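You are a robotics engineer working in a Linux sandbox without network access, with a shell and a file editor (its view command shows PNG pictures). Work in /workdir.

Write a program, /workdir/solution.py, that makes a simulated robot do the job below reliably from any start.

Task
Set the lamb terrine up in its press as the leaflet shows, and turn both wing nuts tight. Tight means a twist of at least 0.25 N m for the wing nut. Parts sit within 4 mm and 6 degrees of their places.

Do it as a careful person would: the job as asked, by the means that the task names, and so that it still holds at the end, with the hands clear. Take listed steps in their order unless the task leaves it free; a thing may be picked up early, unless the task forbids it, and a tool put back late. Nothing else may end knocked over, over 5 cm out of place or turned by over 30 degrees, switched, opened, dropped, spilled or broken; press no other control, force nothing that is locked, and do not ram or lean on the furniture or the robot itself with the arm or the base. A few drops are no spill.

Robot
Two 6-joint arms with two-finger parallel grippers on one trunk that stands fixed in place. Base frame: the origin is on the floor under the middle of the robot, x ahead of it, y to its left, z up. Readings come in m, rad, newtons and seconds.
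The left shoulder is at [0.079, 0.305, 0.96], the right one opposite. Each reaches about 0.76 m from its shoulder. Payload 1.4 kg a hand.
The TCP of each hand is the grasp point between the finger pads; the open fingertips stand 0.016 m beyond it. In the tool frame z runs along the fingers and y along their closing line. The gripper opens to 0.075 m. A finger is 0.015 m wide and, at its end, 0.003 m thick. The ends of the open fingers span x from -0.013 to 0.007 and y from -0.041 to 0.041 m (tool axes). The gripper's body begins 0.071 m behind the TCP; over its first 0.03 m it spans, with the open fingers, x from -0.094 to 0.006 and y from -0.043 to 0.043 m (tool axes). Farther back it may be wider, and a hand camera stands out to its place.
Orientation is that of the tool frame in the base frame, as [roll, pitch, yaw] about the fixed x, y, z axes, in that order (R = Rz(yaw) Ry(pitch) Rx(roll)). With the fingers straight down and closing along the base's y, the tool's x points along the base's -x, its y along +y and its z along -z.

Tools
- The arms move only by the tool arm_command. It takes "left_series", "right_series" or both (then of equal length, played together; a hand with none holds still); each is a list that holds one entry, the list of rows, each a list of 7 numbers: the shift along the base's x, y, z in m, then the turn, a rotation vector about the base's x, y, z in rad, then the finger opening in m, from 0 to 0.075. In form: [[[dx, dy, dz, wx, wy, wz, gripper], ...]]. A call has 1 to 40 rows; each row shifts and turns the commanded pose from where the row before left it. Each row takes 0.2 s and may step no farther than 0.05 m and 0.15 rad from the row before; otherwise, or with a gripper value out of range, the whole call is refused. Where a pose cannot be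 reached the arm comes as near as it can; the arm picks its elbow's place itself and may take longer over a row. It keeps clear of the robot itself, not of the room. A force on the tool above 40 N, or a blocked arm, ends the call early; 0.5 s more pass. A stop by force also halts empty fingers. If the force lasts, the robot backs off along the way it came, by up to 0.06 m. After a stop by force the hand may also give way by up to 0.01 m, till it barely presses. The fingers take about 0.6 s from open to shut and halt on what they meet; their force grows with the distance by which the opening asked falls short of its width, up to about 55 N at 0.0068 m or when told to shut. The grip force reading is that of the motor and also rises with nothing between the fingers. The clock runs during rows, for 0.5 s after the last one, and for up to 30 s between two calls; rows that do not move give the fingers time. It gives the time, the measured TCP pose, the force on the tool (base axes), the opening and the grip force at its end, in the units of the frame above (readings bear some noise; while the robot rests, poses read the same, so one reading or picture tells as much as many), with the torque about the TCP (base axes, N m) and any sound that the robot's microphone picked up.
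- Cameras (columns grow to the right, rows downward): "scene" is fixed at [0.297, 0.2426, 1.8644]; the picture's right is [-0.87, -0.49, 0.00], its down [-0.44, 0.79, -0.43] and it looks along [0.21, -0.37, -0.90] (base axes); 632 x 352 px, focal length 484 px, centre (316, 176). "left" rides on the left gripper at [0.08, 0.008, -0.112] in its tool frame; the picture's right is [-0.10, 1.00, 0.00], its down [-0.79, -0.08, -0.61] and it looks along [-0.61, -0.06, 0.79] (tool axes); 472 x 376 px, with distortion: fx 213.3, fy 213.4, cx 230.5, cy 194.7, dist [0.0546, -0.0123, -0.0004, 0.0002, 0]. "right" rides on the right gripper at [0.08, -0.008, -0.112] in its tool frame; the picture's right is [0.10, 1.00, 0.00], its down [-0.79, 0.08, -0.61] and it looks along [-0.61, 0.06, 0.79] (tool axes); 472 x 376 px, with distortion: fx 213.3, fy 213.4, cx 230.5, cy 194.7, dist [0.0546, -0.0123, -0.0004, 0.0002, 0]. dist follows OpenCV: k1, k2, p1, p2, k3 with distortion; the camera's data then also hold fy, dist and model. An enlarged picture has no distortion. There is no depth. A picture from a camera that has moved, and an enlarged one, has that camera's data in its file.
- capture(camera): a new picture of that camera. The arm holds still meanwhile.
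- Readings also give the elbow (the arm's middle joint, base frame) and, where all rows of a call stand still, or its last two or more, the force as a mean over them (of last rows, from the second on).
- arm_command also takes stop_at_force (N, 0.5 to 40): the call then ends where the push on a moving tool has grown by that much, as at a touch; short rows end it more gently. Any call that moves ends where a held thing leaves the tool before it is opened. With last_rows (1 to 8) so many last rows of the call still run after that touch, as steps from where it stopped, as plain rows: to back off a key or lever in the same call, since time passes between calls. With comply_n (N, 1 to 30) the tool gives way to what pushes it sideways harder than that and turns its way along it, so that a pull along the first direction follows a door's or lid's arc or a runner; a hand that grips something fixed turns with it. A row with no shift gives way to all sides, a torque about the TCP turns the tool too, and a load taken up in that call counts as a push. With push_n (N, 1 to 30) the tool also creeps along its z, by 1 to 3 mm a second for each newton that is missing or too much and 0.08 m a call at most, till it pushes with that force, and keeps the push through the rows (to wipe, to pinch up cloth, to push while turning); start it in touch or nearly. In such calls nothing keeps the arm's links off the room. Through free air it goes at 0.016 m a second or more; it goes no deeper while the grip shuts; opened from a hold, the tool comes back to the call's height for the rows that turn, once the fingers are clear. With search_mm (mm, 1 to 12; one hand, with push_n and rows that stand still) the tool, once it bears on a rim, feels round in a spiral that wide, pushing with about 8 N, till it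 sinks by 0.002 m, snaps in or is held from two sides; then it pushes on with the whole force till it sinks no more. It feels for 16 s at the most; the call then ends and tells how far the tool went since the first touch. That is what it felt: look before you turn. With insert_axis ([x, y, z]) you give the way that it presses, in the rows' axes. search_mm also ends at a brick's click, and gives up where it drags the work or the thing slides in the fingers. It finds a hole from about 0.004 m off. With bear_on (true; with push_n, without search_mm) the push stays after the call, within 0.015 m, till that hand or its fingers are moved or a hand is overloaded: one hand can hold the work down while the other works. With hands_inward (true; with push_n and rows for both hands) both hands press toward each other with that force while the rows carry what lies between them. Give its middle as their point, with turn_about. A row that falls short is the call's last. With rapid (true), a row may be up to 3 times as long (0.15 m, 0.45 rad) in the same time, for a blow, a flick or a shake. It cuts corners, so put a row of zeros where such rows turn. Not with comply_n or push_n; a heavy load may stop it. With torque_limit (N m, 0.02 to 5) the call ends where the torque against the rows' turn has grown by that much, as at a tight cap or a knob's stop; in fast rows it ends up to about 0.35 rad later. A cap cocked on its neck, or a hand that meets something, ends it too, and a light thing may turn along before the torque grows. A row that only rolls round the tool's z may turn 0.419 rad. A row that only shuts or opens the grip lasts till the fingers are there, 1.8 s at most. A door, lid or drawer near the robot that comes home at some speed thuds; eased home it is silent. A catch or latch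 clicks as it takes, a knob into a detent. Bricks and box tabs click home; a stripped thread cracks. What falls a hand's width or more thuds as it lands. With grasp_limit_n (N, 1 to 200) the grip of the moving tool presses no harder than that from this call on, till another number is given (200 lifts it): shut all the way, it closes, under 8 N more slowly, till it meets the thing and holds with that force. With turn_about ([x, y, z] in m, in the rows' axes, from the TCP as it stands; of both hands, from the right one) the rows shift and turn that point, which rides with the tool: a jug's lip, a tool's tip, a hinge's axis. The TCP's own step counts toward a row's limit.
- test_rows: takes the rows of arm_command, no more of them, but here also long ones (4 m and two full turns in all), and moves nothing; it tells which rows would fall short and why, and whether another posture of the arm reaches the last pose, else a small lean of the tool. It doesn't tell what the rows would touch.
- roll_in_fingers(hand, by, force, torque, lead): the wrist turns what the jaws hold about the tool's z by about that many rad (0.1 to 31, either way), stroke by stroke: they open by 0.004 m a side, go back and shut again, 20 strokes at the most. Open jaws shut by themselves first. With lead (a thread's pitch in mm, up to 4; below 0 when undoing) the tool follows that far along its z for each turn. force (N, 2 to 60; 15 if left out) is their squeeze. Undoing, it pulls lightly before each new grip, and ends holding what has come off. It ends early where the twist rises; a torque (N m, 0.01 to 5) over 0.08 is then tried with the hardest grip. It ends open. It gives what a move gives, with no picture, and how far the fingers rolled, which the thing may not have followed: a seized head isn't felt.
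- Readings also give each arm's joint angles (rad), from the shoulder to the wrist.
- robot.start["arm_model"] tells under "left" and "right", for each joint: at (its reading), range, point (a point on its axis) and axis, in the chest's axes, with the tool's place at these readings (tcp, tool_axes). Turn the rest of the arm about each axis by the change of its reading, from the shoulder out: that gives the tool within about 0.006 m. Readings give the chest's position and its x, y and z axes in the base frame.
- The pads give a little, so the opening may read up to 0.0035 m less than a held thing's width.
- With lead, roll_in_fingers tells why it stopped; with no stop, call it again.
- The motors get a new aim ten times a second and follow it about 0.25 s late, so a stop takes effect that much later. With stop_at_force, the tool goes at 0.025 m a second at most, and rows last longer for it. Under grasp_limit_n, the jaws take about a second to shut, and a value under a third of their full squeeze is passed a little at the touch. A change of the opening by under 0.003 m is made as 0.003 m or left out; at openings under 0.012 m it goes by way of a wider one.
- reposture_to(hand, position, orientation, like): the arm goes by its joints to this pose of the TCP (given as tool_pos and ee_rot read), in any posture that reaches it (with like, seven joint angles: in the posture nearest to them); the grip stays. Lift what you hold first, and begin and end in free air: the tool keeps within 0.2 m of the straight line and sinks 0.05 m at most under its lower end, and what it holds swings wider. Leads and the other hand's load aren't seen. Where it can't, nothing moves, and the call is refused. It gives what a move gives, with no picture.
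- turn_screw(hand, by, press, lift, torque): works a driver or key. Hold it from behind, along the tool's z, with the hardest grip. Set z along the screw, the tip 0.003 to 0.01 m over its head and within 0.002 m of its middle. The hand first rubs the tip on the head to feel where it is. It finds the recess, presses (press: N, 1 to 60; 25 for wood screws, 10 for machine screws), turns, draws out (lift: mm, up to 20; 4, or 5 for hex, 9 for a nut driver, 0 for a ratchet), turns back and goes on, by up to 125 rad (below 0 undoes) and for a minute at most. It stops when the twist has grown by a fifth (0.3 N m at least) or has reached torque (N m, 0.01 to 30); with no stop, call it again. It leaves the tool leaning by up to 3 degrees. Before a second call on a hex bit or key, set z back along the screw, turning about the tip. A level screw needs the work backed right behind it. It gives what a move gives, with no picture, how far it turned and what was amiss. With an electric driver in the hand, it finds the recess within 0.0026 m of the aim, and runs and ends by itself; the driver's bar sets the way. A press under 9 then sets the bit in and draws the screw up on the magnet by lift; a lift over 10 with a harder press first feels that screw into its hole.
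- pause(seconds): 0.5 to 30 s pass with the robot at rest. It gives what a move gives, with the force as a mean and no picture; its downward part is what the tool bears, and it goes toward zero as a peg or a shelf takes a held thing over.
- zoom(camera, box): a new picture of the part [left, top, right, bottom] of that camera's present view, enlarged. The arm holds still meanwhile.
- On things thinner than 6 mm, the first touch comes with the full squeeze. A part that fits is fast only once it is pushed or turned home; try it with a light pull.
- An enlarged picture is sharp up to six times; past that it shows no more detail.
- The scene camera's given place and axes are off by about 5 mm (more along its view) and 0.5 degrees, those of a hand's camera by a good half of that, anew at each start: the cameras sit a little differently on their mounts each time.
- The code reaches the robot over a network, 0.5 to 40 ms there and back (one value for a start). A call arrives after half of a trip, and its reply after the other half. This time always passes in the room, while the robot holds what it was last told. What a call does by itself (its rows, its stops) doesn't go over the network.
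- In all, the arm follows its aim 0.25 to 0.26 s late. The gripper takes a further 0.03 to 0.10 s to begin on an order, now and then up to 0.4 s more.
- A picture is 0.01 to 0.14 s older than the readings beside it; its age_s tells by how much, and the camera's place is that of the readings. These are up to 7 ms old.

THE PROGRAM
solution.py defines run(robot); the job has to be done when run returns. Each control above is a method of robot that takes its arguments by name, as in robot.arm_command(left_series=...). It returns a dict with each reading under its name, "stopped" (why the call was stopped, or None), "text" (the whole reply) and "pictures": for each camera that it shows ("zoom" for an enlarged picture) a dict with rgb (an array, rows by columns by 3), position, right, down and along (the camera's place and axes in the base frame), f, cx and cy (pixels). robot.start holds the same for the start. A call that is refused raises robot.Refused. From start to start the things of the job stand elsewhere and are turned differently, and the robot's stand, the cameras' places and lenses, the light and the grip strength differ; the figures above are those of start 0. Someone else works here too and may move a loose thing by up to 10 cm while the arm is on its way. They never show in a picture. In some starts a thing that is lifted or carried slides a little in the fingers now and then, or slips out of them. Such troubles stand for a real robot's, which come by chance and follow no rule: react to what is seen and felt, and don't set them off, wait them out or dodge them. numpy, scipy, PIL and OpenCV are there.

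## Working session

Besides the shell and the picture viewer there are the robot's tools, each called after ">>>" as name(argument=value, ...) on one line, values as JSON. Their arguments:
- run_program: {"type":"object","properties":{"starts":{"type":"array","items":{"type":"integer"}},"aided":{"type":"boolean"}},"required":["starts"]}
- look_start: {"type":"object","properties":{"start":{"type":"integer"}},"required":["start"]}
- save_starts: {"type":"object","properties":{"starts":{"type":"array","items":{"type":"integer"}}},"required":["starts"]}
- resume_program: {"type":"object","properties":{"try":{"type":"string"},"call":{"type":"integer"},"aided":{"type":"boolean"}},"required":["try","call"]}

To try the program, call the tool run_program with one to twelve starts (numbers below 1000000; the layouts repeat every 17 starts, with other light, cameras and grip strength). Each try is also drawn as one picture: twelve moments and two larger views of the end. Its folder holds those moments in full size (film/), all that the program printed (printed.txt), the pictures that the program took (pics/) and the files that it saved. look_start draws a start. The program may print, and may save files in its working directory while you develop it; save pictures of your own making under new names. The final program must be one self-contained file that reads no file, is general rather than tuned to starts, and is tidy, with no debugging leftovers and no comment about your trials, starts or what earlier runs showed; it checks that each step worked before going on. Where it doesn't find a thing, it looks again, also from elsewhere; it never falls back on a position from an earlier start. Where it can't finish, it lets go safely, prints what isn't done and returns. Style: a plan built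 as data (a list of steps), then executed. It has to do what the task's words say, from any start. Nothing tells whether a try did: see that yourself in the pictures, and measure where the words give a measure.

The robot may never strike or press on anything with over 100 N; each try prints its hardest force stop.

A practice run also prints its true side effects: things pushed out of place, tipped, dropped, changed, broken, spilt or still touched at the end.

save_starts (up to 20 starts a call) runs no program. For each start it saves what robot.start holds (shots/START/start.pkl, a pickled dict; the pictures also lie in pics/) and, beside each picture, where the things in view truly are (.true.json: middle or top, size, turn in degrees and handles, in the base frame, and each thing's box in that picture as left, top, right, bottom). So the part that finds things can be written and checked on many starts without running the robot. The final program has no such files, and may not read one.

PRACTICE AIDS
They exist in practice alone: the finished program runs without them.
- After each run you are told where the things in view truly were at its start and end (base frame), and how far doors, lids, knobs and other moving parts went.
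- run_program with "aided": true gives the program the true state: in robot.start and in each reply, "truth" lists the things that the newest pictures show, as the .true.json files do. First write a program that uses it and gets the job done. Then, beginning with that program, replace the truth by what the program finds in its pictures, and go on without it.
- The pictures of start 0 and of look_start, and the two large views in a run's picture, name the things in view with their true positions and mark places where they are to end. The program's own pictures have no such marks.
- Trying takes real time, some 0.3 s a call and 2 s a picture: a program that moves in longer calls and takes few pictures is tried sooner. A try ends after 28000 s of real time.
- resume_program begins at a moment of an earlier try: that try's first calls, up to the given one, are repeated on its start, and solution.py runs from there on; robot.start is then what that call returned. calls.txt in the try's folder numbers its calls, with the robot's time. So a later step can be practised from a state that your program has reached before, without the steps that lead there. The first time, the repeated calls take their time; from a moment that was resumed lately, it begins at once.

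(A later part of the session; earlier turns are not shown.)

```bash
cd /workdir/dev; cat j_skills.py k_nuts.py l_main.py
```

```text
# ---------------------------------------------------------------- taking and putting

LOOKS = pinches([ORIGIN], 0, WIDE_OPEN, range(-50, 51, 10), [-0.05], lean_cost=0.15)
HEADINGS = np.array([turned(UP * yaw * DEG) for yaw in range(0, 180, 15)])


def visit(bench, point, earlier=()):
    """Brings a hand's camera near to a point, away from the earlier places of a camera. Returns that camera."""
    station = Station(bench.hands, None, LOOKS, pose(point), [(STILL, STILL)], bench.obstacles(), symmetries=HEADINGS)
    eyes = (station.tools @ bench.hands[0].camera.pose)[..., :3, 3]
    rays = point + (eyes - point)[..., None, :] * np.linspace(0.15, 1, 24)[:, None]
    for shape, place in bench.solids():
        station.prices += 0.6 * (shape.distance(apply(inverse(place), rays), 0.01).min(-1) < 0.006)
    for eye in earlier:
        station.prices += np.exp(-(np.linalg.norm(eyes - eye, axis=-1) / 0.12) ** 2)
    best = station.best()
    if best is None:
        raise Trouble("no camera can be brought near")
    hand = bench.hands[best[0]]
    bench.retire(bench.other(hand))
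    bench.set_fingers({hand: WIDE_OPEN})
    bench.travel(hand, station.choice(*best)[0])
    return hand.camera


def confirm(bench, thing, camera, afresh=False):
    """Looks at a loose thing, and round about if it isn't as believed. Returns its support."""
    support = bench.look(camera, thing)
    for half, wanted in ((0.02, 1.0 if afresh else FOUND), (0.11, FOUND)):
        if support < wanted:
            view = bench.enlarge(camera, thing.centre()[None], half + thing.shape.size / 2)
            if bench.seek(thing, view, camera, area_round(thing.centre(), half), max(FOUND, support + 0.03)):
                support = bench.look(camera, thing)
    return support


def inspect(bench, thing):
    """Looks closely at a loose thing, from other sides if need be."""
    eyes = []
    for _ in range(3):
        camera = visit(bench, thing.centre(), eyes)
        eyes.append(camera.place()[:3, 3])
        if confirm(bench, thing, camera, True) >= FOUND:
            bench.lay(thing)
            return
    bench.phantoms.append((thing.name, thing.pose))
    thing.pose = None
    raise Trouble(f"the {thing.name} isn't where it was")


def look_over(bench):
    """Finds every thing, and makes sure of those that have shown only from afar."""
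    bench.survey()
    for thing in bench.things[2:]:
        if thing.merit < SURE:
            inspect(bench, thing)


def watch(bench, thing, places=(), slack=0.3):
    """Looks at a held thing together with the places that it is to go to, end by end if it is long."""
    hand, hull = thing.hand, thing.shape.hull
    if not hand.holds(thing.grasp.width):
        raise Trouble(f"the {thing.name} has left the fingers")
    ends = [hull] if thing.kind.small else [np.r_[hull[side * hull[:, 0] > 0], [(side * 0.7 * hull[:, 0].max(), 0, 0)]]
                                            for side in (1, -1)]
    for shift, wanted in ((slack, FOUND), (5, SEEN)):
        thing.loosen(spread_of((shift, 0.1, shift), shift * np.array([0.7, 2.4, 0.7])), thing.grasp.point)
        supports = [] if thing.kind.small or shift < 1 and places else [bench.look(hand.camera, thing)]
        supports += [bench.look(hand.camera, thing, np.vstack([apply(place, end) for place in (thing.place(), *places)]))
                     for end in ends if places or thing.kind.small]
        if np.mean(supports) >= wanted:
            return
    raise Trouble(f"the {thing.name} doesn't show in the fingers")


def take(bench, thing, goal):
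    """Picks a thing up so that it can go on toward the goal. Returns the next station on its way."""
    for _ in range(4):
        hand, grasp, tool, symmetry, onward = route(bench, thing, goal)
        planned = thing.pose = thing.pose @ symmetry
        hold = inverse(planned) @ tool
        bench.retire(bench.other(hand))
        bench.set_fingers({hand: grasp.opening})
        bench.travel(hand, backed(tool, HOVER))
        if confirm(bench, thing, hand.camera) < SEEN:
            raise Trouble(f"the {thing.name} isn't where it was")
        same = [Grasp(hold, grasp.point, grasp.width, grasp.opening, 0.0)]
        if np.linalg.norm(difference(thing.place(), planned) * [1, 1, 1, 0.04, 0.04, 0.04]) < 0.012 and Station(
                [hand], None, same, thing.place(), TAKING, bench.obstacles([thing]), symmetries=STILL[None]).best():
            break
    else:
        raise Trouble(f"no grasp on the {thing.name} stays free")
    for distance in (0.016, 0):
        bench.slide({hand: backed(thing.place() @ hold, distance)})
        bench.look(hand.camera, thing, None if thing.kind.small else apply(thing.place(), grasp.point + 0.05 * STAR))
        bench.settle({hand: backed(thing.place() @ hold, distance)}, (0.6 if thing.kind.small else 1.2) * MM + distance / 20)
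    bench.set_fingers({hand: 0})
    if not hand.holds(grasp.width):
        thing.loosen(spread_of(4, 10))
        raise Trouble(f"the fingers missed the {thing.name}")
    thing.grip(hand, grasp)
    hand.load = thing.kind.load
    lift(bench, thing)
    watch(bench, thing, slack=1.0)
    return onward


def lift(bench, thing):
    """Raises a held thing clear of what it lies on, or off the posts that it is on."""
    base, rise = bench.base.place(), UP * HOVER
    if clearance(thing.shape, thing.place()[None], [(POSTS, base)])[0] < 0:
        rise = base[:3, 2] * (POST_TOP + 0.03 - apply(inverse(base), thing.centre())[2])
    bench.slide({thing.hand: shifted(thing.hand.place(), rise)}, 0.008)


def let_go(bench, hand):
    """Opens the fingers and draws them back."""
    thing, tool = hand.held, hand.place()
    bench.set_fingers({hand: thing.grasp.opening})
    thing.hand_over(None)
    hand.held, hand.load = None, 0.0
    thing.loosen(spread_of(1.5, 6 if thing.kind.small else 2))
    bench.slide({hand: backed(tool, HOVER)})


def landing(bench, thing, spot):
    """The station at which a thing can be put down as it is held."""
    kind = thing.kind
    return Station([thing.hand], kind, [thing.hold()], spot, TAKING, bench.obstacles(), kind.skews,
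                   kind.rocks if spot[2, 2] > 0.9 else ())


def set_down(bench, thing, spot):
    """Puts the held thing down at a free place."""
    hand, station = thing.hand, landing(bench, thing, spot)
    if not station.best():
        raise Trouble(f"the {thing.name} can't be put down as it is held")
    tool, symmetry = station.choice(0, 0)
    place = tool @ thing.pose

    def goal(rise):
        return {hand: lifted(lowered(thing.shape, place, bench.floors()), rise) @ inverse(thing.pose)}

    bench.travel(hand, goal(HOVER)[hand])
    bench.settle(goal(HOVER), 3 * MM, 2)
    watch(bench, thing, slack=1.5)
    bench.slide(goal(0.006))
    bench.settle(goal(0.006), 1.5 * MM, 2)
    bench.slide(goal(-0.002), 0.003)
    bench.bear([hand], -0.1)
    let_go(bench, hand)
    thing.pose = shifted(spot @ symmetry, (thing.centre() - apply(spot, thing.shape.middle)) * [1, 1, 0])
    if confirm(bench, thing, hand.camera) < SEEN:
        raise Trouble(f"the {thing.name} didn't stay where it was put")
    bench.lay(thing)


def fetch(bench, thing, goal):
    """Takes a thing, with set-downs if need be, so that it can be put at the station that goal() gives."""
    if thing.kind.small:
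        inspect(bench, thing)
    for _ in range(5):
        station = goal()
        onward = take(bench, thing, station)
        if onward is station:
            return
        set_down(bench, thing, onward.place)
    raise Trouble(f"the {thing.name} can't be got into the right grasp")


def park(bench, thing, spot):
    fetch(bench, thing, lambda: station_at(bench, thing, spot, bench.obstacles([thing]), True))
    set_down(bench, thing, spot)


def put_aside(bench, thing):
    """Puts the held thing down at the best place that suits its grasp."""
    lift(bench, thing)
    watch(bench, thing, slack=3)
    spot = next((place for _, place, _ in spots(bench, thing, []) if landing(bench, thing, place).best()), None)
    if spot is None:
        raise Trouble(f"there is no room for the {thing.name}")
    set_down(bench, thing, spot)


def free(bench, hand):
    """Lets a hand put down what it has, or give up what it has lost, and draws it back."""
    thing = hand.held
    if thing:
        bench.set_fingers({hand: 0})
        with contextlib.suppress(Trouble):
            if hand.gap > EMPTY:
                put_aside(bench, thing)
    if hand.held:
        if hand.gap > EMPTY:
            with contextlib.suppress(Trouble):
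                bench.slide({hand: lowered(thing.shape, thing.place(), bench.solids()) @ inverse(thing.pose)}, 0.005)
        thing.pose = thing.hand = hand.held = None
    hand.load = 0.0
    if hand.opening < hand.gap + MM:
        bench.set_fingers({hand: min(hand.gap + 0.014, WIDE_OPEN)})
    if bench.room(hand, hand.place()[None], bench.solids(), 0.012)[0] < 0.012:
        bench.slide({hand: backed(hand.place(), HOVER)})


def swing(path):
    """The base's pose and the share of its weight that the hands bear, for each row of a carry along a path.

    The arms yield so far under the base that they count as blocked if they stand still, so a carry is a single call."""
    start, top_a, top_b, site = path[[0, 1, -2, -1]]
    across = int(np.clip(np.linalg.norm(difference(top_b, top_a)[:3]) / 0.018, 6, 15))
    stages = [(start, 0, 0), (lifted(start, 0.01), 1, 5), (top_a, 1, 4), (top_b, 1, across), (lifted(site, 0.02), 1, 4),
              (lifted(site, -0.014), 1, 8), (lifted(site, -0.004), 0, 4)]
    rows = []
    for (a, share_a, _), (b, share_b, count) in zip(stages, stages[1:]):
        for time in np.arange(1, count + 1) / count:
            eased = time * time * (3 - 2 * time) if b is top_b else time
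            rows.append((nudged(a, difference(b, a) * eased), share_a + (share_b - share_a) * time))
    return map(np.array, zip(*rows))


def carry_base(bench, site):
    """Both hands take the base by its posts and carry it to the site."""
    base, carry = bench.base, plan_carry(bench, site)
    if carry is None or clearance(base.shape, site[None], bench.solids([base, *bench.boards]))[0] < 0.004:
        raise Trouble("the way for the base isn't clear")
    path, holds = carry

    def tools(distance):
        return {hand: backed(base.place() @ hold, distance) for hand, hold in holds.items()}

    bench.set_fingers(dict.fromkeys(holds, 0.045))
    for hand in holds:
        bench.travel(hand, tools(HOVER)[hand])
        if confirm(bench, base, hand.camera) < SEEN or apart(base.kind, base.place(), path[0]) > 0.015:
            raise Trouble("the base isn't where it was")
    bench.slide(tools(0))
    for hand in holds:
        bench.look(hand.camera, base, hand.place()[:3, 3] + 0.07 * STAR)
    bench.settle(tools(0), 1.2 * MM)
    bench.set_fingers(dict.fromkeys(holds, 0))
    if not all(hand.holds(0.008) for hand in holds):
        raise Trouble("the fingers missed a post")
    path[0] = base.place()
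    holds = {hand: inverse(path[0]) @ hand.place() for hand in holds}
    places, shares = swing(path)
    series = {}
    for hand, hold in holds.items():
        hand.load = base.kind.load
        series[hand] = hand.exact(places @ hold), 0
        hand.load, hand.trim = 0.0, np.zeros(6)
    bench.send(series, shares[:, None] * base.kind.load)
    bench.bear(bench.hands, 0.0)
    left, right = (hand.place()[:3, 3] for hand in bench.hands)
    was_left, was_right = ((path[-1] @ holds[hand])[:3, 3] for hand in bench.hands)
    change = np.r_[left + right - was_left - was_right, turn_vector(align(was_left - was_right, left - right))]
    base.set(nudged(path[-1], change * [0.5, 0.5, 0, 0, 0, 1]), spread_of((6, 4, 2), (1, 2.5, 2)))
    bench.set_fingers(dict.fromkeys(holds, 0.045))
    bench.slide({hand: backed(hand.place(), HOVER) for hand in holds})
    if min([confirm(bench, base, hand.camera) for hand in holds]) < SEEN:
        raise Trouble("the base isn't where it was put")
    bench.lay(base)


def stands_ready(bench):
    """Whether the base stands firmly where every part can be put into it."""
    place = bench.base.place()
    return (tilt_of(place) < 4.5 * DEG and footing(bench, place[None])[0, 4:].min() > 0.006
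            and within_reach(bench, place))


def place_base(bench):
    """Makes room for the base within reach of the arms, and carries it there."""
    site, moves = choose_site(bench)
    for thing, spot in moves:
        park(bench, thing, spot)
    look_over(bench)
    carry_base(bench, site)
    look_over(bench)
    if not stands_ready(bench):
        raise Trouble("the base doesn't stand well")


# ---------------------------------------------------------------- building the press

SITS = 0.003


def seat_of(bench, thing, side):
    """Where a part belongs, given where the part under it has come to sit."""
    seat = seat_place(bench.base.place(), thing.name, side)
    under = {"mould": "pan", "plate": "mould"}.get(thing.name)
    if under is None:
        return seat
    own = inverse(seat) @ bench.named(under)[0].place()
    return seat @ flat_pose(*own[:2, 3], 0, wrap(yaw_of(own), np.pi))


def misfit(bench, thing, side):
    """How far a part is from its seat: sideways, with a degree counted as 0.7 mm, and upward where it is highest."""
    shape = thing.shape
    own = inverse(seat_of(bench, thing, side)) @ thing.place() @ thing.kind.symmetries
    own = own[np.trace(own, axis1=1, axis2=2).argmax()]
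    sideways = np.linalg.norm(apply(own, [ORIGIN, UP * shape.high[2]])[:, :2], axis=1).max()
    sideways = max(sideways, 0 if thing.kind.small else abs(yaw_of(own)) / DEG * 0.7 * MM)
    return sideways, (apply(own, shape.hull) - shape.hull)[:, 2].max()


def rub(bench, hand, radius, twist):
    """Moves the tool once round a small level circle, twisting it to and fro about the held thing."""
    tool, middle = hand.tool_at(hand.told()), hand.held.centre()
    angles = np.linspace(0, 2.5 * np.pi, 15)
    steps = [(radius * np.cos(a), radius * np.sin(a), 0, 0, 0, twist * np.sin(2 * a)) for a in angles] + [np.zeros(6)]
    bench.follow({hand: hand.exact(np.array([nudged(tool, np.array(step), middle) for step in steps]))}, 0.003)


def line_up(bench, thing, side):
    """Brings the held part over its seat. Returns a function that gives the tool's goal for a height over the seat."""
    hand, entry = thing.hand, SEATS[thing.name][1]
    station = seat_station([hand], thing, [thing.hold()], seat_of(bench, thing, side), bench.obstacles())
    if not station.best():
        raise Trouble(f"the {thing.name} can't be put in as it is held")
    symmetry = station.choice(0, 0)[1]

    def goal(rise):
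        return {hand: seat_of(bench, thing, side) @ pose(UP * rise) @ symmetry @ inverse(thing.pose)}

    bench.travel(hand, goal(entry + 0.025)[hand])
    bench.settle(goal(entry + 0.025), 3 * MM, 2)
    bench.base.loosen(spread_of(0.3, 0.1))
    bench.look(hand.camera, bench.base)
    watch(bench, thing, slack=1.5)
    return goal


def aim_in(bench, thing, side, goal):
    """Lowers the held part until it is just over its guides, looking and correcting on the way."""
    entry = SEATS[thing.name][1]
    for rise, tolerance in ((0.012, 1.5 * MM), (0.005, 0.8 * MM), (0.003, 0.45 * MM)):
        bench.slide(goal(entry + rise), 0.005)
        if rise > 0.004:
            watch(bench, thing, [goal(entry - 0.006)[thing.hand] @ thing.pose])
        bench.settle(goal(entry + rise), tolerance, 4)


def insert(bench, thing, side):
    """Lowers the held part into its seat and lets it go there."""
    hand, entry = thing.hand, SEATS[thing.name][1]
    goal = line_up(bench, thing, side)

    def inside():
        watch(bench, thing, [thing.place()], 0.8)
        return misfit(bench, thing, side)[1] < max(entry - 0.004, 0.0024)

    def goes_in():
        aim_in(bench, thing, side, goal)
        bench.slide(goal(max(entry - 0.01, -0.004)), 0.002)
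        for radius in (0.0025, 0.005):
            if inside():
                return True
            bench.bear([hand], -0.2)
            rub(bench, hand, radius, 0 if thing.kind.small else 7 * radius)
        hand.load = thing.kind.load
        return inside()

    if not any(goes_in() for _ in range(4)):
        raise Trouble(f"the {thing.name} doesn't go in")
    if entry > 0.01:
        bench.slide(goal(-0.002), 0.004)
    bench.bear([hand], -0.15)
    for _ in range(3):
        if misfit(bench, thing, side)[1] > SITS:
            rub(bench, hand, 0.002, 0 if thing.kind.small else 0.016)
    let_go(bench, hand)
    bench.look(hand.camera, thing)
    if max(misfit(bench, thing, side)) > SITS:
        raise Trouble(f"the {thing.name} doesn't sit in its place")
    thing.seat = (side,)


def put_in(bench, name, side):
    """Fetches a part and puts it into the press, unless one has come to sit there already."""
    seat = seat_place(bench.base.place(), name, side)
    loose = [thing for thing in bench.named(name) if not thing.seat]
    for thing in loose:
        if max(misfit(bench, thing, side)) < 0.006:
            inspect(bench, thing)
            if max(misfit(bench, thing, side)) < SITS:
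                thing.seat = (side,)
                return
    thing = min(loose, key=lambda thing: side * (seat[:3, 0] @ (seat[:3, 3] - thing.centre())))
    fetch(bench, thing, lambda: seat_station(bench.hands, thing, thing.kind.grasps, seat_of(bench, thing, side),
                                             bench.obstacles([thing])))
    (start_nut if name == "nut" else insert)(bench, thing, side)
# ---------------------------------------------------------------- the wing nuts

PITCH = 1.25 * MM
TWIST = 0.35
CLEAR_OF_WINGS = 0.066


def on_post(bench, nut, side):
    """The nut's pose, brought onto the axis of its post."""
    own = inverse(bench.base.place()) @ nut.place()
    return bench.base.place() @ flat_pose(side * POST, 0, own[2, 3], yaw_of(own))


def height_of(bench, nut):
    """How far the nut stands over the height at which it meets its washer."""
    return (inverse(bench.base.place()) @ nut.place())[2, 3] - SEATS["nut"][0]


def screwed(place, angle):
    """The pose of a nut after it has been turned down its thread by this angle."""
    return place @ flat_pose(0, 0, -PITCH * angle / (2 * np.pi), -angle)


def wind(bench, hand, place, hold, angle, step, **options):
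    """Moves a hand along with a nut that turns from this place. Returns why it was stopped, if it was."""
    angles = np.linspace(0, angle, int(abs(angle) / step) + 2)[1:]
    tools = np.array([screwed(place, turned_by) @ hold for turned_by in angles])
    return bench.send({hand: (hand.exact(tools), hand.opening)}, **options)


def start_nut(bench, nut, side):
    """Sets the held nut on its post and turns it until a light pull shows that the thread has it."""
    hand = nut.hand
    for _ in range(4):
        goal = line_up(bench, nut, side)
        aim_in(bench, nut, side, goal)
        bench.slide(goal(SEATS["nut"][1] - 0.004), 0.002)
        bench.bear([hand], -0.3)
        watch(bench, nut, [nut.place()], 0.5)
        wind(bench, hand, on_post(bench, nut, side), inverse(nut.pose), np.pi, 0.08, torque_limit=TWIST)
        watch(bench, nut, [nut.place()], 0.5)
        height = height_of(bench, nut)
        bench.bear([hand], 0.25)
        if height_of(bench, nut) < height + 0.003:
            bench.bear([hand], 0.0)
            let_go(bench, hand)
            if bench.look(hand.camera, nut) < SEEN or misfit(bench, nut, side)[0] > SITS:
                raise Trouble("the nut didn't stay on its post")
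            nut.seat = (side,)
            return
        hand.load = nut.kind.load
        lift(bench, nut)
    raise Trouble("the thread doesn't take the nut")


def turn_nut(bench, nut, strokes, lowest=-1.0):
    """Turns a nut by so many half turns, or until it is down to a height. Returns whether it has come tight."""
    side, = nut.seat
    grasps = [grasp for grasp in nut.kind.grasps if grasp.width > 0.04]
    station = seat_station(bench.hands, nut, grasps, seat_place(bench.base.place(), "nut", side), bench.obstacles([nut]))
    if not station.best():
        raise Trouble("no hand can turn the nut")
    hand, hold = bench.hands[station.best()[0]], grasps[station.best()[1]].tool
    sweep = station.choice(*station.best())[1] @ turned(UP * -np.pi / 2)

    def swept(place):
        """How far a pose of the nut is turned back from the middle of the wrist's sweep."""
        return yaw_of(inverse(bench.base.place() @ sweep) @ place)

    def nut_near(angle):
        """Of the nut's two like poses, the one that is nearer to this angle of the sweep."""
        place = on_post(bench, nut, side)
        return place @ turned(UP * np.pi * round((angle - swept(place)) / np.pi))

    def look():
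        nut.loosen(spread_of((0.3, 0.3, 0.5), (1, 1, 5)))
        if bench.look(hand.camera, nut, nut.centre() + 0.035 * STAR) < SEEN:
            raise Trouble("the nut doesn't show on its post")
        return nut_near(swept(hand.place() @ inverse(hold)))

    bench.retire(bench.other(hand))
    bench.set_fingers({hand: CLEAR_OF_WINGS})
    bench.travel(hand, backed(nut_near(0.12) @ hold, HOVER))
    bench.look(hand.camera, bench.base)
    bench.slide({hand: look() @ hold})
    tight = False
    for _ in range(strokes):
        back = swept(nut_near(0.12)) - swept(hand.place() @ inverse(hold))
        wind(bench, hand, screwed(nut_near(0.12), back), hold, -back, 0.14)
        place = look()
        if height_of(bench, nut) < lowest:
            break
        bench.settle({hand: place @ hold}, 1.2 * MM, 2)
        bench.set_fingers({hand: 0})
        if not hand.holds(0.043):
            raise Trouble("the fingers missed the nut's wings")
        nut.hand_over(hand)
        tight = wind(bench, hand, place, hold, swept(place) + np.pi / 2, 0.12 if height_of(bench, nut) > 0.002 else 0.04,
                     torque_limit=TWIST)
        nut.hand_over(None)
        bench.bear([hand], 0.0)
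        bench.set_fingers({hand: CLEAR_OF_WINGS})
        if tight:
            break
    bench.slide({hand: backed(hand.place(), HOVER)})
    return bool(tight)


def run_down(bench):
    for nut in bench.named("nut"):
        turn_nut(bench, nut, 26, 0.0005)


def tighten(bench):
    """Turns the nuts by turns, so that the beam stays level, until neither goes on."""
    for _ in range(15):
        if all([turn_nut(bench, nut, 3) for nut in bench.named("nut")]):
            bench.tight = True
            return
# ---------------------------------------------------------------- the job

def seat_step(what, name, side=0):
    return Step(what, functools.partial(put_in, name=name, side=side),
                lambda bench: any(thing.seat == (side,) for thing in bench.named(name)))


Step = collections.namedtuple("Step", "what do done")
PLAN = [
    Step("stand the base within reach", place_base, lambda bench: bench.seated() or stands_ready(bench)),
    seat_step("set the drip pan on the base", "pan"),
    seat_step("set the mould in the pan", "mould"),
    seat_step("lay the pressing plate on the terrine", "plate"),
    seat_step("lay the beam over the posts", "beam"),
    seat_step("put the first spring on", "spring", 1),
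    seat_step("put the second spring on", "spring", -1),
    seat_step("put the first washer on", "washer", 1),
    seat_step("put the second washer on", "washer", -1),
    seat_step("start the first wing nut", "nut", 1),
    seat_step("start the second wing nut", "nut", -1),
    Step("run the wing nuts down", run_down, lambda bench: all(height_of(bench, nut) < 0.002 for nut in bench.named("nut"))),
    Step("turn both wing nuts tight", tighten, lambda bench: bench.tight),
]
ATTEMPTS = 6


def attempt(bench, step, afresh):
    """Tries a step once; if afresh, with free hands and a new look at the table. Returns whether it is done."""
    try:
        if afresh:
            for hand in bench.hands:
                free(bench, hand)
            look_over(bench)
        if not step.done(bench):
            step.do(bench)
        return step.done(bench)
    except (Trouble, bench.robot.Refused) as trouble:
        print(f"{step.what}: {trouble}")
        return False


def run(robot):
    bench = Bench(robot)
    for number, step in enumerate(PLAN):
        if not any(attempt(bench, step, afresh=count or not number) for count in range(ATTEMPTS)):
            print("Not done: " + "; ".join(left.what for left in PLAN[number:]))
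            break
    for hand in bench.hands:
        with contextlib.suppress(Trouble, robot.Refused):
            free(bench, hand)
            bench.retire(hand)
```

```bash
cd /workdir/dev; cat i_plan.py; cat dbg.py r2.py lib.py; cat lg.sh
```

```text
# ---------------------------------------------------------------- planning

# For each part: how high it sits above the foot of the base, and how far above that it meets its guides.
SEATS = {"pan": (0.025, 0.006), "mould": (0.03, 0.004), "plate": (0.076, 0.014), "beam": (0.112, 0.06),
         "spring": (0.128, 0.044), "washer": (0.158, 0.014), "nut": (0.161, 0.011)}
HOVER = 0.04
ELBOW_ROOM = 0.012
STILL = np.eye(4)
# A move is a pair of poses: the tool is moved by the first in the base frame and by the second in its own.
TAKING = [(STILL, STILL), (STILL, pose(-UP * HOVER)), (pose(UP * HOVER), STILL), (STILL, pose(-UP * HOVER / 2))]


class Station:
    """A place at which a thing is taken or put, with the price of doing so by each hand, variant and grasp."""

    def __init__(self, hands, kind, grasps, place, moves, obstacles, skews=(), rocks=(), symmetries=None):
        self.hands, self.grasps, self.place, self.moves, self.obstacles = hands, grasps, place, moves, obstacles
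        self.load = kind.load if kind else 0.0
        self.symmetries = kind.symmetries if symmetries is None else symmetries
        slacks = np.array([ORIGIN] + [axis * sign * angle * DEG for axis, angles in ((X_AXIS, skews), (Y_AXIS, rocks))
                                      for angle in angles for sign in (1, -1)])
        holds = np.array([grasp.tool for grasp in grasps])
        pivots = pose(np.array([grasp.pinch for grasp in grasps]))
        holds = holds @ pivots @ pose(ORIGIN, Rotation.from_rotvec(slacks).as_matrix())[:, None] @ inverse(pivots)
        self.tools = (place @ self.symmetries[:, None, None] @ holds).reshape(-1, len(grasps), 4, 4)
        hull = gripper_shape(round(grasps[0].opening / MM)).hull
        above = (self.tools[..., 2, :3] @ hull.T).min(-1) + self.tools[..., 2, 3] > TABLE + MM
        slack_prices = np.tile(np.linalg.norm(slacks * [4, 2.5, 0], axis=1), len(self.symmetries))[:, None]
        self.prices = np.array([slack_prices + self.reach_prices(hand, above) for hand in hands])
        self.checked = np.zeros(len(grasps), bool)

    def reach_prices(self, hand, usable):
        distances = np.linalg.norm((self.tools[..., :3, 3] - hand.chain.foot)[..., :2], axis=-1)
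        margins = np.where(usable & (distances < 0.8), np.inf, 0)
        for outer, inner in self.moves:
            open_ = margins > 0.04
            margins[open_] = np.minimum(margins[open_], hand.postures(outer @ self.tools[open_] @ inner, self.load)[1])
        return np.where(margins > 0.04, 0.7 * np.exp(-(np.maximum(margins, 0) - 0.04) / 0.06) + distances, np.inf)

    def check(self, grasp):
        """Adds the price of coming near to other things with this grasp."""
        variants = np.flatnonzero(np.isfinite(self.prices[:, :, grasp]).any(0))
        tools = np.concatenate([outer @ self.tools[variants, grasp] @ inner for outer, inner in self.moves])
        gripper = round(self.grasps[grasp].opening / MM)
        tips, body = (clearance(shape, tools, self.obstacles, 0.015).reshape(len(self.moves), -1).min(0)
                      for shape in (gripper_shape(gripper, False), gripper_shape()))
        price = 0.6 * np.maximum(0, 1 - tips / 0.006) ** 2 + (1 - body / 0.015) ** 2
        self.prices[:, variants, grasp] += np.where((tips > MM) & (body > 2 * MM), price, np.inf)
        self.checked[grasp] = True

    def table(self):
        """The price for each hand and grasp."""
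        return self.prices.min(1)

    def best(self):
        """The cheapest hand and grasp, by their numbers, or None."""
        while True:
            table = self.table() + [grasp.cost for grasp in self.grasps]
            hand, grasp = np.unravel_index(table.argmin(), table.shape)
            if not np.isfinite(table[hand, grasp]):
                return None
            if self.checked[grasp]:
                return hand, grasp
            self.check(grasp)

    def choice(self, hand, grasp):
        """The best tool pose for this hand and grasp, and the symmetry of the thing that goes with it."""
        variant = self.prices[hand, :, grasp].argmin()
        return self.tools[variant, grasp], self.symmetries[variant * len(self.symmetries) // len(self.tools)]


def seat_place(base, name, side=0):
    return base @ pose((side * POST, 0, SEATS[name][0]))


def seat_station(hands, thing, grasps, place, obstacles):
    """Where a part goes down into its seat; a nut also has to be turned by half a turn at a time."""
    up = place[:3, 2]
    moves = [(pose(up * rise), STILL) for rise in np.linspace(SEATS[thing.name][1] + 0.015, 0, 4)]
    symmetries = thing.kind.symmetries
    if thing.name == "nut":
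        symmetries = np.array([turned(UP * yaw) for yaw in np.arange(0, 360, 10) * DEG])
        moves += [(pose(up * rise) @ turned(-up * angle * DEG, place[:3, 3]), STILL)
                  for angle in (181, -6, 90, 45, 135) for rise in (0.012, -0.008)]
    return Station(hands, thing.kind, grasps, place, moves, obstacles, symmetries=symmetries)


def press_before(bench, site, name):
    """The base at a site, with the parts that come before the named one."""
    earlier = list(SEATS)[:list(SEATS).index(name)]
    return [(bench.base.shape, site)] + [(bench.named(part)[0].shape, seat_place(site, part, side)) for part in earlier
                                         for side in ((1, -1) if len(bench.named(part)) > 1 else (0,))]


def reach(bench, points):
    """How far the points lie from the nearer arm."""
    return np.min([np.linalg.norm((points - hand.chain.foot)[..., :2], axis=-1) for hand in bench.hands], axis=0)


def spots(bench, thing, reserved, movable=()):
    """Places on the boards and behind them at which the thing may be set down.

    Each comes with its price and with those of the movable things that would have to leave it first."""
    kind, boards = thing.kind, bench.floors()[:2]
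    middle = (bench.boards[0].centre() + bench.boards[1].centre()) / 2
    grid = np.meshgrid(np.arange(-0.09, 0.1 if kind.small else 0.26, 0.0125), np.arange(-0.3, 0.3, 0.0125), 0.0)
    tops = np.stack(grid, -1).reshape(-1, 3) + middle
    tops[:, 2] = ground(boards, tops)
    fixed = reserved + bench.solids([thing, *bench.boards, *movable]) + [(FITTINGS, boards[1][1])] + bench.surroundings()
    rests = kind.rests if thing.name == "nut" else kind.rests[:1]
    found = []
    for lie in lies(kind, rests, (30 if kind.small else 22.5) * DEG):
        places = shifted(lie, tops)
        feet = apply(places, kind.shape.middle + (kind.shape.hull - kind.shape.middle) * (1.3 if kind.small else 0.4))
        on_board = (ground(boards, feet.reshape(-1, 3)).reshape(len(places), -1) > TABLE + BOARD / 2).all(1)
        places = places[on_board | (tops[:, 0] > middle[0]) & (clearance(kind.shape, places, boards) > 0.01)]
        for other in fixed:
            places = places[clearance(kind.shape, places, [other], ELBOW_ROOM) >= ELBOW_ROOM]
        gaps = np.array([clearance(kind.shape, places, others, 0.03) for others in
                         [fixed] + [[(other.shape, other.place())] for other in movable]])
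        blocked = gaps < ELBOW_ROOM
        prices = 0.5 * (1 - np.where(blocked, 0.03, gaps).min(0) / 0.03) + 2.5 * blocked.sum(0)
        prices += 4 * np.maximum(0, reach(bench, places[:, :3, 3]) - 0.47)
        for _ in range(10):
            if np.isfinite(prices).any():
                best = prices.argmin()
                found.append((prices[best], places[best], list(itertools.compress(movable, blocked[1:, best]))))
                prices[np.linalg.norm(places[:, :2, 3] - places[best, :2, 3], axis=1) < 0.04] = np.inf
    beam = bench.named("beam")[0]
    if kind.small and beam.seat:
        top = flat_pose(*beam.centre() + UP * 0.008, yaw_of(beam.place()))
        found += [(0.2, top @ pose(X_AXIS * x) @ lie, []) for x in (-0.05, 0, 0.05) for lie in lies(kind, rests[:1], 30 * DEG)]
    return sorted(found, key=lambda spot: spot[0])


def station_at(bench, thing, place, obstacles, putting=False):
    """A station at which the thing lies loose."""
    kind = thing.kind
    return Station(bench.hands, kind, kind.grasps, place, TAKING, obstacles, kind.skews,
                   kind.rocks if putting and place[2, 2] > 0.9 else ())


def cheapest(start, goal, stops=()):
    """The cheapest way from one station to another, with up to two of the stops (put, take, price) on the way.

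    Returns its price and its visits, each a station with the numbers of the hand and the grasp."""
    costs = np.array([grasp.cost for grasp in start.grasps])
    while True:
        tables = [goal.table() + costs]
        if stops:
            puts, takes = (np.array([stop[k].table() for stop in stops]) for k in (0, 1))
            puts += np.array([stop[2] for stop in stops])[:, None, None] + 1.0 + costs
            onward = []
            for _ in range(2):
                onward.append((takes + tables[-1]).reshape(len(stops), -1))
                tables.append((puts + onward[-1].min(1)[:, None, None]).min(0))
        totals = (start.table() + np.array(tables)).reshape(len(tables), -1)
        count, hold = np.unravel_index(totals.argmin(), totals.shape)
        if not np.isfinite(totals[count, hold]):
            return np.inf, None
        visits = [(start, divmod(hold, len(costs)))]
        for level in range(count - 1, -1, -1):
            stop = (puts[(slice(None), *visits[-1][1])] + onward[level].min(1)).argmin()
            visits += [(stops[stop][0], visits[-1][1]), (stops[stop][1], divmod(onward[level][stop].argmin(), len(costs)))]
        visits.append((goal, visits[-1][1]))
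        unchecked = [(station, grasp) for station, (_, grasp) in visits if not station.checked[grasp]]
        if not unchecked:
            return totals[count, hold], visits
        for station, grasp in unchecked:
            station.check(grasp)


def route(bench, thing, goal):
    """The first leg of the cheapest way to bring a thing to a station.

    Returns the hand, the grasp, its tool pose and symmetry, and the station to go to."""
    obstacles = bench.obstacles([thing])
    start = station_at(bench, thing, thing.place(), obstacles)
    price, visits = cheapest(start, goal)
    if price > 3.5 and start.best():
        price, visits = cheapest(start, goal, [
            (station_at(bench, thing, place, obstacles, True), station_at(bench, thing, place, obstacles), crowding)
            for crowding, place, _ in spots(bench, thing, [])])
    if visits is None:
        raise Trouble(f"there is no way to bring the {thing.name} to its place")
    hand, grasp = visits[0][1]
    return bench.hands[hand], thing.kind.grasps[grasp], *start.choice(hand, grasp), visits[1][0]


def fetch_price(bench, site, thing, place, without=()):
    """The price of fetching a part from this place when its turn has come."""
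    order = list(SEATS)
    gone = [other for other in bench.things[3:] if order.index(other.name) < order.index(thing.name)]
    press = press_before(bench, site, thing.name)
    start = station_at(bench, thing, place, bench.obstacles([thing, bench.base, *gone, *without]) + press)
    goal = start if thing.kind.small else seat_station(bench.hands, thing, thing.kind.grasps,
                                                       seat_place(site, thing.name), press)
    return cheapest(start, goal)[0]


def plan_parking(bench, site, movers, room, waiting=()):
    """Moves the movers out of the room, in thought, and whatever lies where they are to go. Returns the moves or None."""
    if not movers:
        return []
    thing, poses = movers[0], [other.pose for other in bench.things]
    movable = [other for other in bench.things[3:] if not (other is thing or other in waiting or other.seat)]
    starts = functools.cache(lambda *gone: station_at(bench, thing, thing.place(), bench.obstacles([thing, *gone])))
    if not starts().best():
        return None
    queue = [(price - 2.3 * sum(other in movers for other in blockers), False, place, blockers)
             for price, place, blockers in spots(bench, thing, room, movable if len(waiting) < 3 else ())]
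    tries = 0
    while queue and tries < (2 if waiting else 4):
        price, weighed, place, blockers = queue.pop(np.argmin([entry[0] for entry in queue]))
        if not weighed:
            there = cheapest(starts(*blockers), station_at(bench, thing, place, bench.obstacles([thing, *blockers]), True))[0]
            back = fetch_price(bench, site, thing, place, movers + blockers) if np.isfinite(there) else np.inf
            if np.isfinite(back):
                queue.append((price + there + back - 4, True, place, blockers))
            continue
        tries += 1
        first = plan_parking(bench, site, blockers, room + [(thing.shape, place)], [*waiting, thing])
        if first is not None:
            thing.pose, done = place, [other for other, _ in first]
            rest = plan_parking(bench, site, [other for other in movers[1:] if other not in done], room,
                                [*waiting, thing, *done])
            if rest is not None:
                return first + [(thing, place)] + rest
        for other, old in zip(bench.things, poses):
            other.pose = old
    return None


def plan_carry(bench, site, without=()):
    """The poses through which both hands carry the base to a site, and each hand's tool pose in the base's frame."""
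    base, start = bench.base, bench.base.place()
    obstacles = bench.obstacles([base, *without])
    site = min(site @ base.kind.symmetries, key=lambda place: np.linalg.norm(difference(place, start)))
    for lift in np.arange(0.05, 0.125, 0.005):
        top_a, top_b = (flat_pose(*place[:2, 3], TABLE + lift, yaw_of(place)) for place in (start, site))
        across = line(top_a, top_b, 0.03)
        if clearance(base.shape, lifted(across, -0.024), obstacles).min() > 0.008:
            break
    else:
        return None
    path = np.array([start, top_a, *across, site])
    moves = [(place @ inverse(start), inner) for place in (start, site) for inner in (STILL, pose(-UP * HOVER))]
    moves += [(place @ inverse(start), STILL) for place in path[1:-1]]
    holds = {}
    for hand in bench.hands:
        symmetry = base.kind.symmetries[[int(hand.side * start[1, 0] < 0)]]
        station = Station([hand], base.kind, base.kind.grasps, start, moves, obstacles, symmetries=symmetry)
        best = station.best()
        if best is None:
            return None
        holds[hand] = inverse(start) @ station.choice(*best)[0]
    return path, holds


def footing(bench, places):
    """For places of the base, how far each foot and each post stands inside the edge of a board."""
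    points = apply(places, np.r_[FEET, [(POST, 0, 0), (-POST, 0, 0)]])
    return np.max([(board.shape.high - np.abs(apply(inverse(board.place()), points)))[..., :2].min(-1)
                   for board in bench.boards], axis=0)


def within_reach(bench, site):
    """Whether every part can be put into the press at this site."""
    return all(seat_station(bench.hands, thing, thing.kind.grasps, seat_place(site, thing.name, side),
                            press_before(bench, site, thing.name)).best() for thing, side in turns(bench))


def choose_site(bench):
    """A place on the boards at which the press can be built, and the things that have to leave first, with their spots."""
    base, boards = bench.base, bench.floors()[:2]
    middle, heading = (bench.boards[0].centre() + bench.boards[1].centre()) / 2, wrap(yaw_of(boards[0][1]), np.pi)
    places = np.array([flat_pose(middle[0] + x, middle[1] + y, TABLE + BOARD, heading + (90 + yaw) * DEG) for x, y, yaw in
                       itertools.product(np.arange(-0.1, 0.08, 0.005), np.arange(-0.18, 0.2, 0.008), (0, -4, 4))])

    def reaches():
        return reach(bench, apply(places, [(x, 0, 0) for x in (POST, -POST, 0)]))

    feet = footing(bench, places)
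    places = places[(feet[:, 2:].min(1) > 0.012) & (reaches().max(1) < 0.48)
                    & (footing(bench, shifted(places, -0.016 * X_AXIS))[:, 4:].min(1) > 0.012)]
    places = places[clearance(base.shape, places, [(FITTINGS, boards[1][1])] + bench.surroundings()) > 0.01]
    loose = [thing for thing in bench.things[3:] if not thing.seat]
    gaps = np.array([clearance(base.shape, places, [(thing.shape, thing.place())], 0.03) for thing in loose])
    prices = np.array([0.7 if thing.kind.small else 1.0 for thing in loose]) @ np.where(gaps < 0.8 * ELBOW_ROOM, 1, 0.5 - gaps / 0.06)
    # With its front feet off the board the base still stands, but it leans; with only one of them off it rocks.
    feet = footing(bench, places)
    prices += np.select([feet[:, :2].min(1) > 0.012, feet[:, :2].max(1) < -0.01], [0, 1.5], 2.5) + 25 * np.ptp(feet[:, :2], axis=1)
    prices += 15 * np.maximum(0, reaches() - 0.42).sum(1) + 50 * np.maximum(0, 0.022 - feet.min(1).clip(0.012))
    for _ in range(25):
        if not np.isfinite(prices).any():
            break
        site, blocking = places[prices.argmin()], gaps[:, prices.argmin()] < 0.8 * ELBOW_ROOM
        prices[np.linalg.norm(apply(places, base.shape.hull) - apply(site, base.shape.hull), axis=2).max(1) < 0.014] = np.inf
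        movers = list(itertools.compress(loose, blocking))
        carry = plan_carry(bench, site, movers)
        if carry and within_reach(bench, shifted(site, 0.006 * X_AXIS)):
            movers += [thing for thing in loose if thing not in movers and thing.kind.small
                       and np.isinf(fetch_price(bench, site, thing, thing.place(), movers))]
            path, holds = carry
            room = [(base.shape, site)] + [(gripper_shape(45), path[k] @ hold) for k in (0, -1) for hold in holds.values()]
            starts = {thing: station_at(bench, thing, thing.place(), bench.obstacles(movers)) for thing in movers}
            if not all(start.best() for start in starts.values()):
                continue
            lanes = [(gripper_shape(30), start.choice(*start.best())[0]) for thing, start in starts.items()
                     if thing.kind.small and np.isinf(fetch_price(bench, site, thing, thing.place(), movers))
                     and clearance(base.shape, site[None], [(thing.shape, thing.place())])[0] > 0]
            poses = [thing.pose for thing in loose]
            moves = plan_parking(bench, site, movers, room + lanes)
            carry = moves is not None and plan_carry(bench, site)
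            for thing, old in zip(loose, poses):
                thing.pose = old
            if carry:
                return site, moves
    raise Trouble("there is no site for the base within reach")


def turns(bench):
    """Each part with the side of the base that it goes to."""
    return [(thing, side) for name in SEATS for thing, side in zip(bench.named(name), (1, -1) if name in STOCK[7:] else (0,))]


# development only: logging wrapped round the real code
import pickle,time,traceback,sys
np.set_printoptions(precision=2,suppress=True,linewidth=200)
TN={'press base':'base','drip pan':'pan','terrine mould':'mould','pressing plate':'plate','press beam':'beam','mould board':'mould board','press parts board':'parts board','press spring':'spring','thick washer':'washer','wing nut':'nut'}
class Dbg: n=0;t=0;calls=0;truth=None;log=open('log.txt','w',buffering=1);bench=None;t0=time.time();moves=[]
def say(*a):print('%4d %5.0f %5.0f'%(Dbg.calls,Dbg.t,time.time()-Dbg.t0),*a,file=Dbg.log)
class Spy:
    def __init__(s,r):s.r=r;s.start=r.start;s.Refused=r.Refused
    def __getattr__(s,k):
        def f(**kw):
            if time.time()-Dbg.t0>WALL:raise SystemExit('wall')
            d=getattr(s.r,k)(**kw);Dbg.calls+=1;Dbg.t=d.get('t',Dbg.t);Dbg.last=d
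            if d.get('truth'):Dbg.truth=d['truth']
            if d.get('stopped'):say('STOPPED',d['stopped'])
            ex=[l for l in d['text'].split('\n') if k not in('zoom','capture') and not l.startswith(('t:','left','right','chest'))]
            if ex:say('TEXT',ex)
            return d
        return f
def versus(t):
    tr=[x for x in Dbg.truth or [] if TN.get(x['name'])==getattr(t,'name',0)]
    if not tr:return ''
    x=min(tr,key=lambda x:np.linalg.norm(x['centre']-t.centre()));return '(%.0f %.0f %.0f|%.0f/%d)'%(*((t.centre()-x['centre'])*1e3),tilt_of(t.place())/DEG,x['tilt'])
_fit=fit_edges
def fit_edges(view,*a):
    out=_fit(view,*a);Dbg.fit=(view,out[2],np.linalg.norm(out[0]));return out
_obs=Bench.observe
def observe(self,view,camera,wanted=()):
    Dbg.fit=None;Dbg.bench=self;sup=_obs(self,view,camera,wanted);Dbg.n+=1
    say('  see',Dbg.n,camera.name,'f%.0f'%view.f,'z%.1f'%(Dbg.fit[2] if Dbg.fit else -1),' '.join('%s%s %.2f%s'%('*'*(t in wanted),getattr(t,'name','fingers')[:7].replace(' ','_'),s,versus(t) if t in wanted else '') for t,s in sup.items()))
    if Dbg.fit and view.width<1000:
        back=inverse(camera.place());pickle.dump(dict(png=cv2.imencode('.png',view.rgb)[1],f=view.f,centre=view.centre,cast=view.cast,tool=camera.hand and back@camera.hand.place(),gap=camera.hand and camera.hand.gap,things=[(t.name,back@t.place(),sup.get(t),t in wanted,versus(t)) for t in self.known()]),open('look%03d.pkl'%Dbg.n,'wb'))
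    k=1 if view.width>1000 else 2;im=cv2.resize(view.rgb[...,::-1],None,fx=k,fy=k,interpolation=cv2.INTER_CUBIC)
    for c in (Dbg.fit[1] if Dbg.fit else []):
        for u in (c.pixels+.5)*k-.5:
            if abs(u).max()<1e4:cv2.circle(im,(int(u[0]*16),int(u[1]*16)),20,(255,0,255),-1,cv2.LINE_AA,4)
    cv2.putText(im,'%d %s'%(Dbg.n,camera.name),(8,40),0,1.4,(0,255,255),3);cv2.imwrite('see%03d.jpg'%Dbg.n,im);return sup
Bench.observe=observe
_send=Bench.send
def send(self,series,*a,**kw):
    r=_send(self,series,*a,**kw)
    for h,(p,o) in series.items():Dbg.moves.append(dict(n=Dbg.calls,h=h.name,aim=h.aim,goal=p[-1],q=h.angles,load=h.load,tau=h.torques(h.angles)[1],gap=h.gap,m=h.moment,f=Dbg.last[h.name+'_wrist_force'],rows=len(p)))
    return r
Bench.send=send
def dump(b,name):
    pickle.dump(dict(things=[(t.name,t.pose) for t in b.things],errors=[h.errors for h in b.hands],start={k:v for k,v in b.robot.start.items()},moves=Dbg.moves),open(name,'wb'))
import io
class _P(pickle.Pickler):
    def persistent_id(s,o):
        if isinstance(o,type) and globals().get(o.__name__) is o and o.__module__==Bench.__module__:return ('c',o.__name__)
        if isinstance(o,Spy):return ('r',0)
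        for t in Dbg.bench.things:
            if o is t.kind:return ('k',t.name)
            if o is t.shape:return ('s',t.name)
def save_state(b,step,extra=None):
    Dbg.bench=b;f=open('state%02d.pkl'%step,'wb');_P(f).dump((b,step,Dbg.calls,Dbg.n,extra));f.close();say('STATE',step,'call',Dbg.calls)
    pickle.dump(Dbg.moves,open('moves.pkl','wb'))
def load_state(path,spy):
    kinds=make_kinds()
    class U(pickle.Unpickler):
        def persistent_load(s,p):return {'c':lambda:globals()[p[1]],'r':lambda:spy,'k':lambda:kinds[p[1]],'s':lambda:kinds[p[1]].shape}[p[0]]()
    b,step,Dbg.calls,Dbg.n,extra=U(open(path,'rb')).load();Dbg.bench=b;return b,step,extra
def brief(a):
    if isinstance(a,Thing):return a.name
    if isinstance(a,Hand):return a.name
    if isinstance(a,np.ndarray) and a.shape==(4,4):return '[%.0f %.0f %.0f t%.0f y%.0f]'%(*a[:3,3]*1e3,tilt_of(a)/DEG,yaw_of(a)/DEG)
    if isinstance(a,(int,str)):return str(a)
    if isinstance(a,float):return '%.4g'%a
    return ''
def traced(name):
    f=globals()[name]
    def g(*a,**k):
        say(name,*filter(None,map(brief,a)));r=f(*a,**k)
        if name=='route':say('   ->',r[0].name,'lean %.0f'%np.degrees(np.arccos(-r[2][2,2])),'w%.0f'%(r[1].width*1e3),brief(r[2]),'to',brief(r[4].place))
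        if name=='choose_site':say('   -> site',brief(r[0]),[(t.name,brief(p)) for t,p in r[1]])
        return r
    globals()[name]=g
for _n in 'free put_aside choose_site route inspect take set_down let_go carry_base line_up aim_in insert rub park start_nut turn_nut'.split():traced(_n)
_misfit=misfit
def misfit(b,t,side):
    r=_misfit(b,t,side);say('  misfit',t.name,'%.1f %.1f'%(r[0]*1e3,r[1]*1e3));return r
_settle=Bench.settle
def settle(self,goals,*a,**k):
    e=lambda:' '.join('%.1f %.1f %.1f a%.1f'%(*-difference(t,h.place())[:3]*1e3,np.linalg.norm(difference(t,h.place())[3:])/DEG) for h,t in goals.items())
    e0=e();n=Dbg.calls;_settle(self,goals,*a,**k);say('  settle',e0,'> %dx >'%(Dbg.calls-n),e())
Bench.settle=settle
_wind=wind
def wind(b,hand,place,hold,angle,step,**k):
    y0=hand.place();r=_wind(b,hand,place,hold,angle,step,**k);e=difference(hand.place(),screwed(place,angle)@hold)
    say('  wind %.0f'%(angle/DEG),'off %.1f %.1f %.1f yaw %.1f'%(*e[:3]*1e3,e[5]/DEG),'M',hand.moment,'F',np.round(Dbg.last[hand.name+'_wrist_force']),'lag7 %.3f'%(hand.aim-hand.angles)[5],'gap %.1f'%(hand.gap*1e3),'h %.1f'%(height_of(b,min(b.named('nut'),key=lambda n:np.linalg.norm(n.centre()-place[:3,3])))*1e3));return r
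_bear=Bench.bear
def bear(self,hands,load):
    z=[h.place()[2,3] for h in hands];_bear(self,hands,load);say('  bear',load,'dz',np.array([h.place()[2,3] for h in hands])*1e3-np.array(z)*1e3)
Bench.bear=bear
_sf=Bench.set_fingers
def set_fingers(self,o):
    _sf(self,o)
    if 0 in o.values():say('  shut',[round(h.gap*1e3,1) for h in o])
Bench.set_fingers=set_fingers
RESUME=None;ATTEMPTS=3;WALL=2400
_attempt=attempt
def attempt(b,step,afresh):
    save_state(b,Dbg.k,PLAN.index(step));Dbg.k+=1;say('STEP',step.what,afresh);return _attempt(b,step,afresh)
def print(*a,_p=print,**k):
    if k:_p(*a,**k)
    else:say('PRINT',*a)
_run=run;Dbg.k=0
def run(robot):
    spy=Spy(robot)
    try:
        if RESUME:
            b,Dbg.k,n=load_state(RESUME,spy)
            for step in PLAN[n:]:
                if not any(attempt(b,step,afresh=c or AFRESH and step is PLAN[n]) for c in range(ATTEMPTS)):break
        else:_run(spy)
    except BaseException as e:
        say('END',traceback.format_exc()[-700:] if not isinstance(e,(Trouble,SystemExit)) else repr(e))
    save_state(Dbg.bench,99,None)
AFRESH=False
import glob,pickle,time,sys,os
for f in sorted(glob.glob('/workdir/dev/[a-m]_*.py')):exec(compile(open(f).read(),f,'exec'))
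np.set_printoptions(precision=3,suppress=True,linewidth=190)
TN={'press base':'base','drip pan':'pan','terrine mould':'mould','pressing plate':'plate','press beam':'beam','mould board':'mould board','press parts board':'parts board','press spring':'spring','thick washer':'washer','wing nut':'nut'}
def draw(v,cs,k=1,im=None,col=(0,0,255)):
    if im is None:im=cv2.resize(v.rgb[...,::-1],None,fx=k,fy=k,interpolation=cv2.INTER_CUBIC)
    for c in cs:
        for u in (c.pixels+.5)*k-.5:cv2.circle(im,(int(u[0]*16),int(u[1]*16)),12,col,-1,cv2.LINE_AA,4)
    return im
def sheet(ims,cols,w,h,out='/tmp/v.png'):
    M=np.zeros((-(-len(ims)//cols)*h,cols*w,3),np.uint8)
    for k,i in enumerate(ims):
        s=min(w/i.shape[1],h/i.shape[0]);i=cv2.resize(i,(int(i.shape[1]*s),int(i.shape[0]*s)),interpolation=cv2.INTER_AREA);M[k//cols*h:k//cols*h+i.shape[0],k%cols*w:k%cols*w+i.shape[1]]=i
    cv2.imwrite(out,M)
#!/bin/bash
# lg.sh RUN [from-line-pattern] : compact log
f=/workdir/runs/$1/log.txt
sed -E 's/^ *([0-9]+) +([0-9]+) +[0-9]+ /\1 /; /  see /{s/ (mould_b|parts_b|base|mould|pan|plate|beam|spring|nut|washer) [01]\.[0-9]+//g}' $f | awk -v p="${2:-.}" 'f||$0~p{f=1;print}' | cut -c1-${3:-170}
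```

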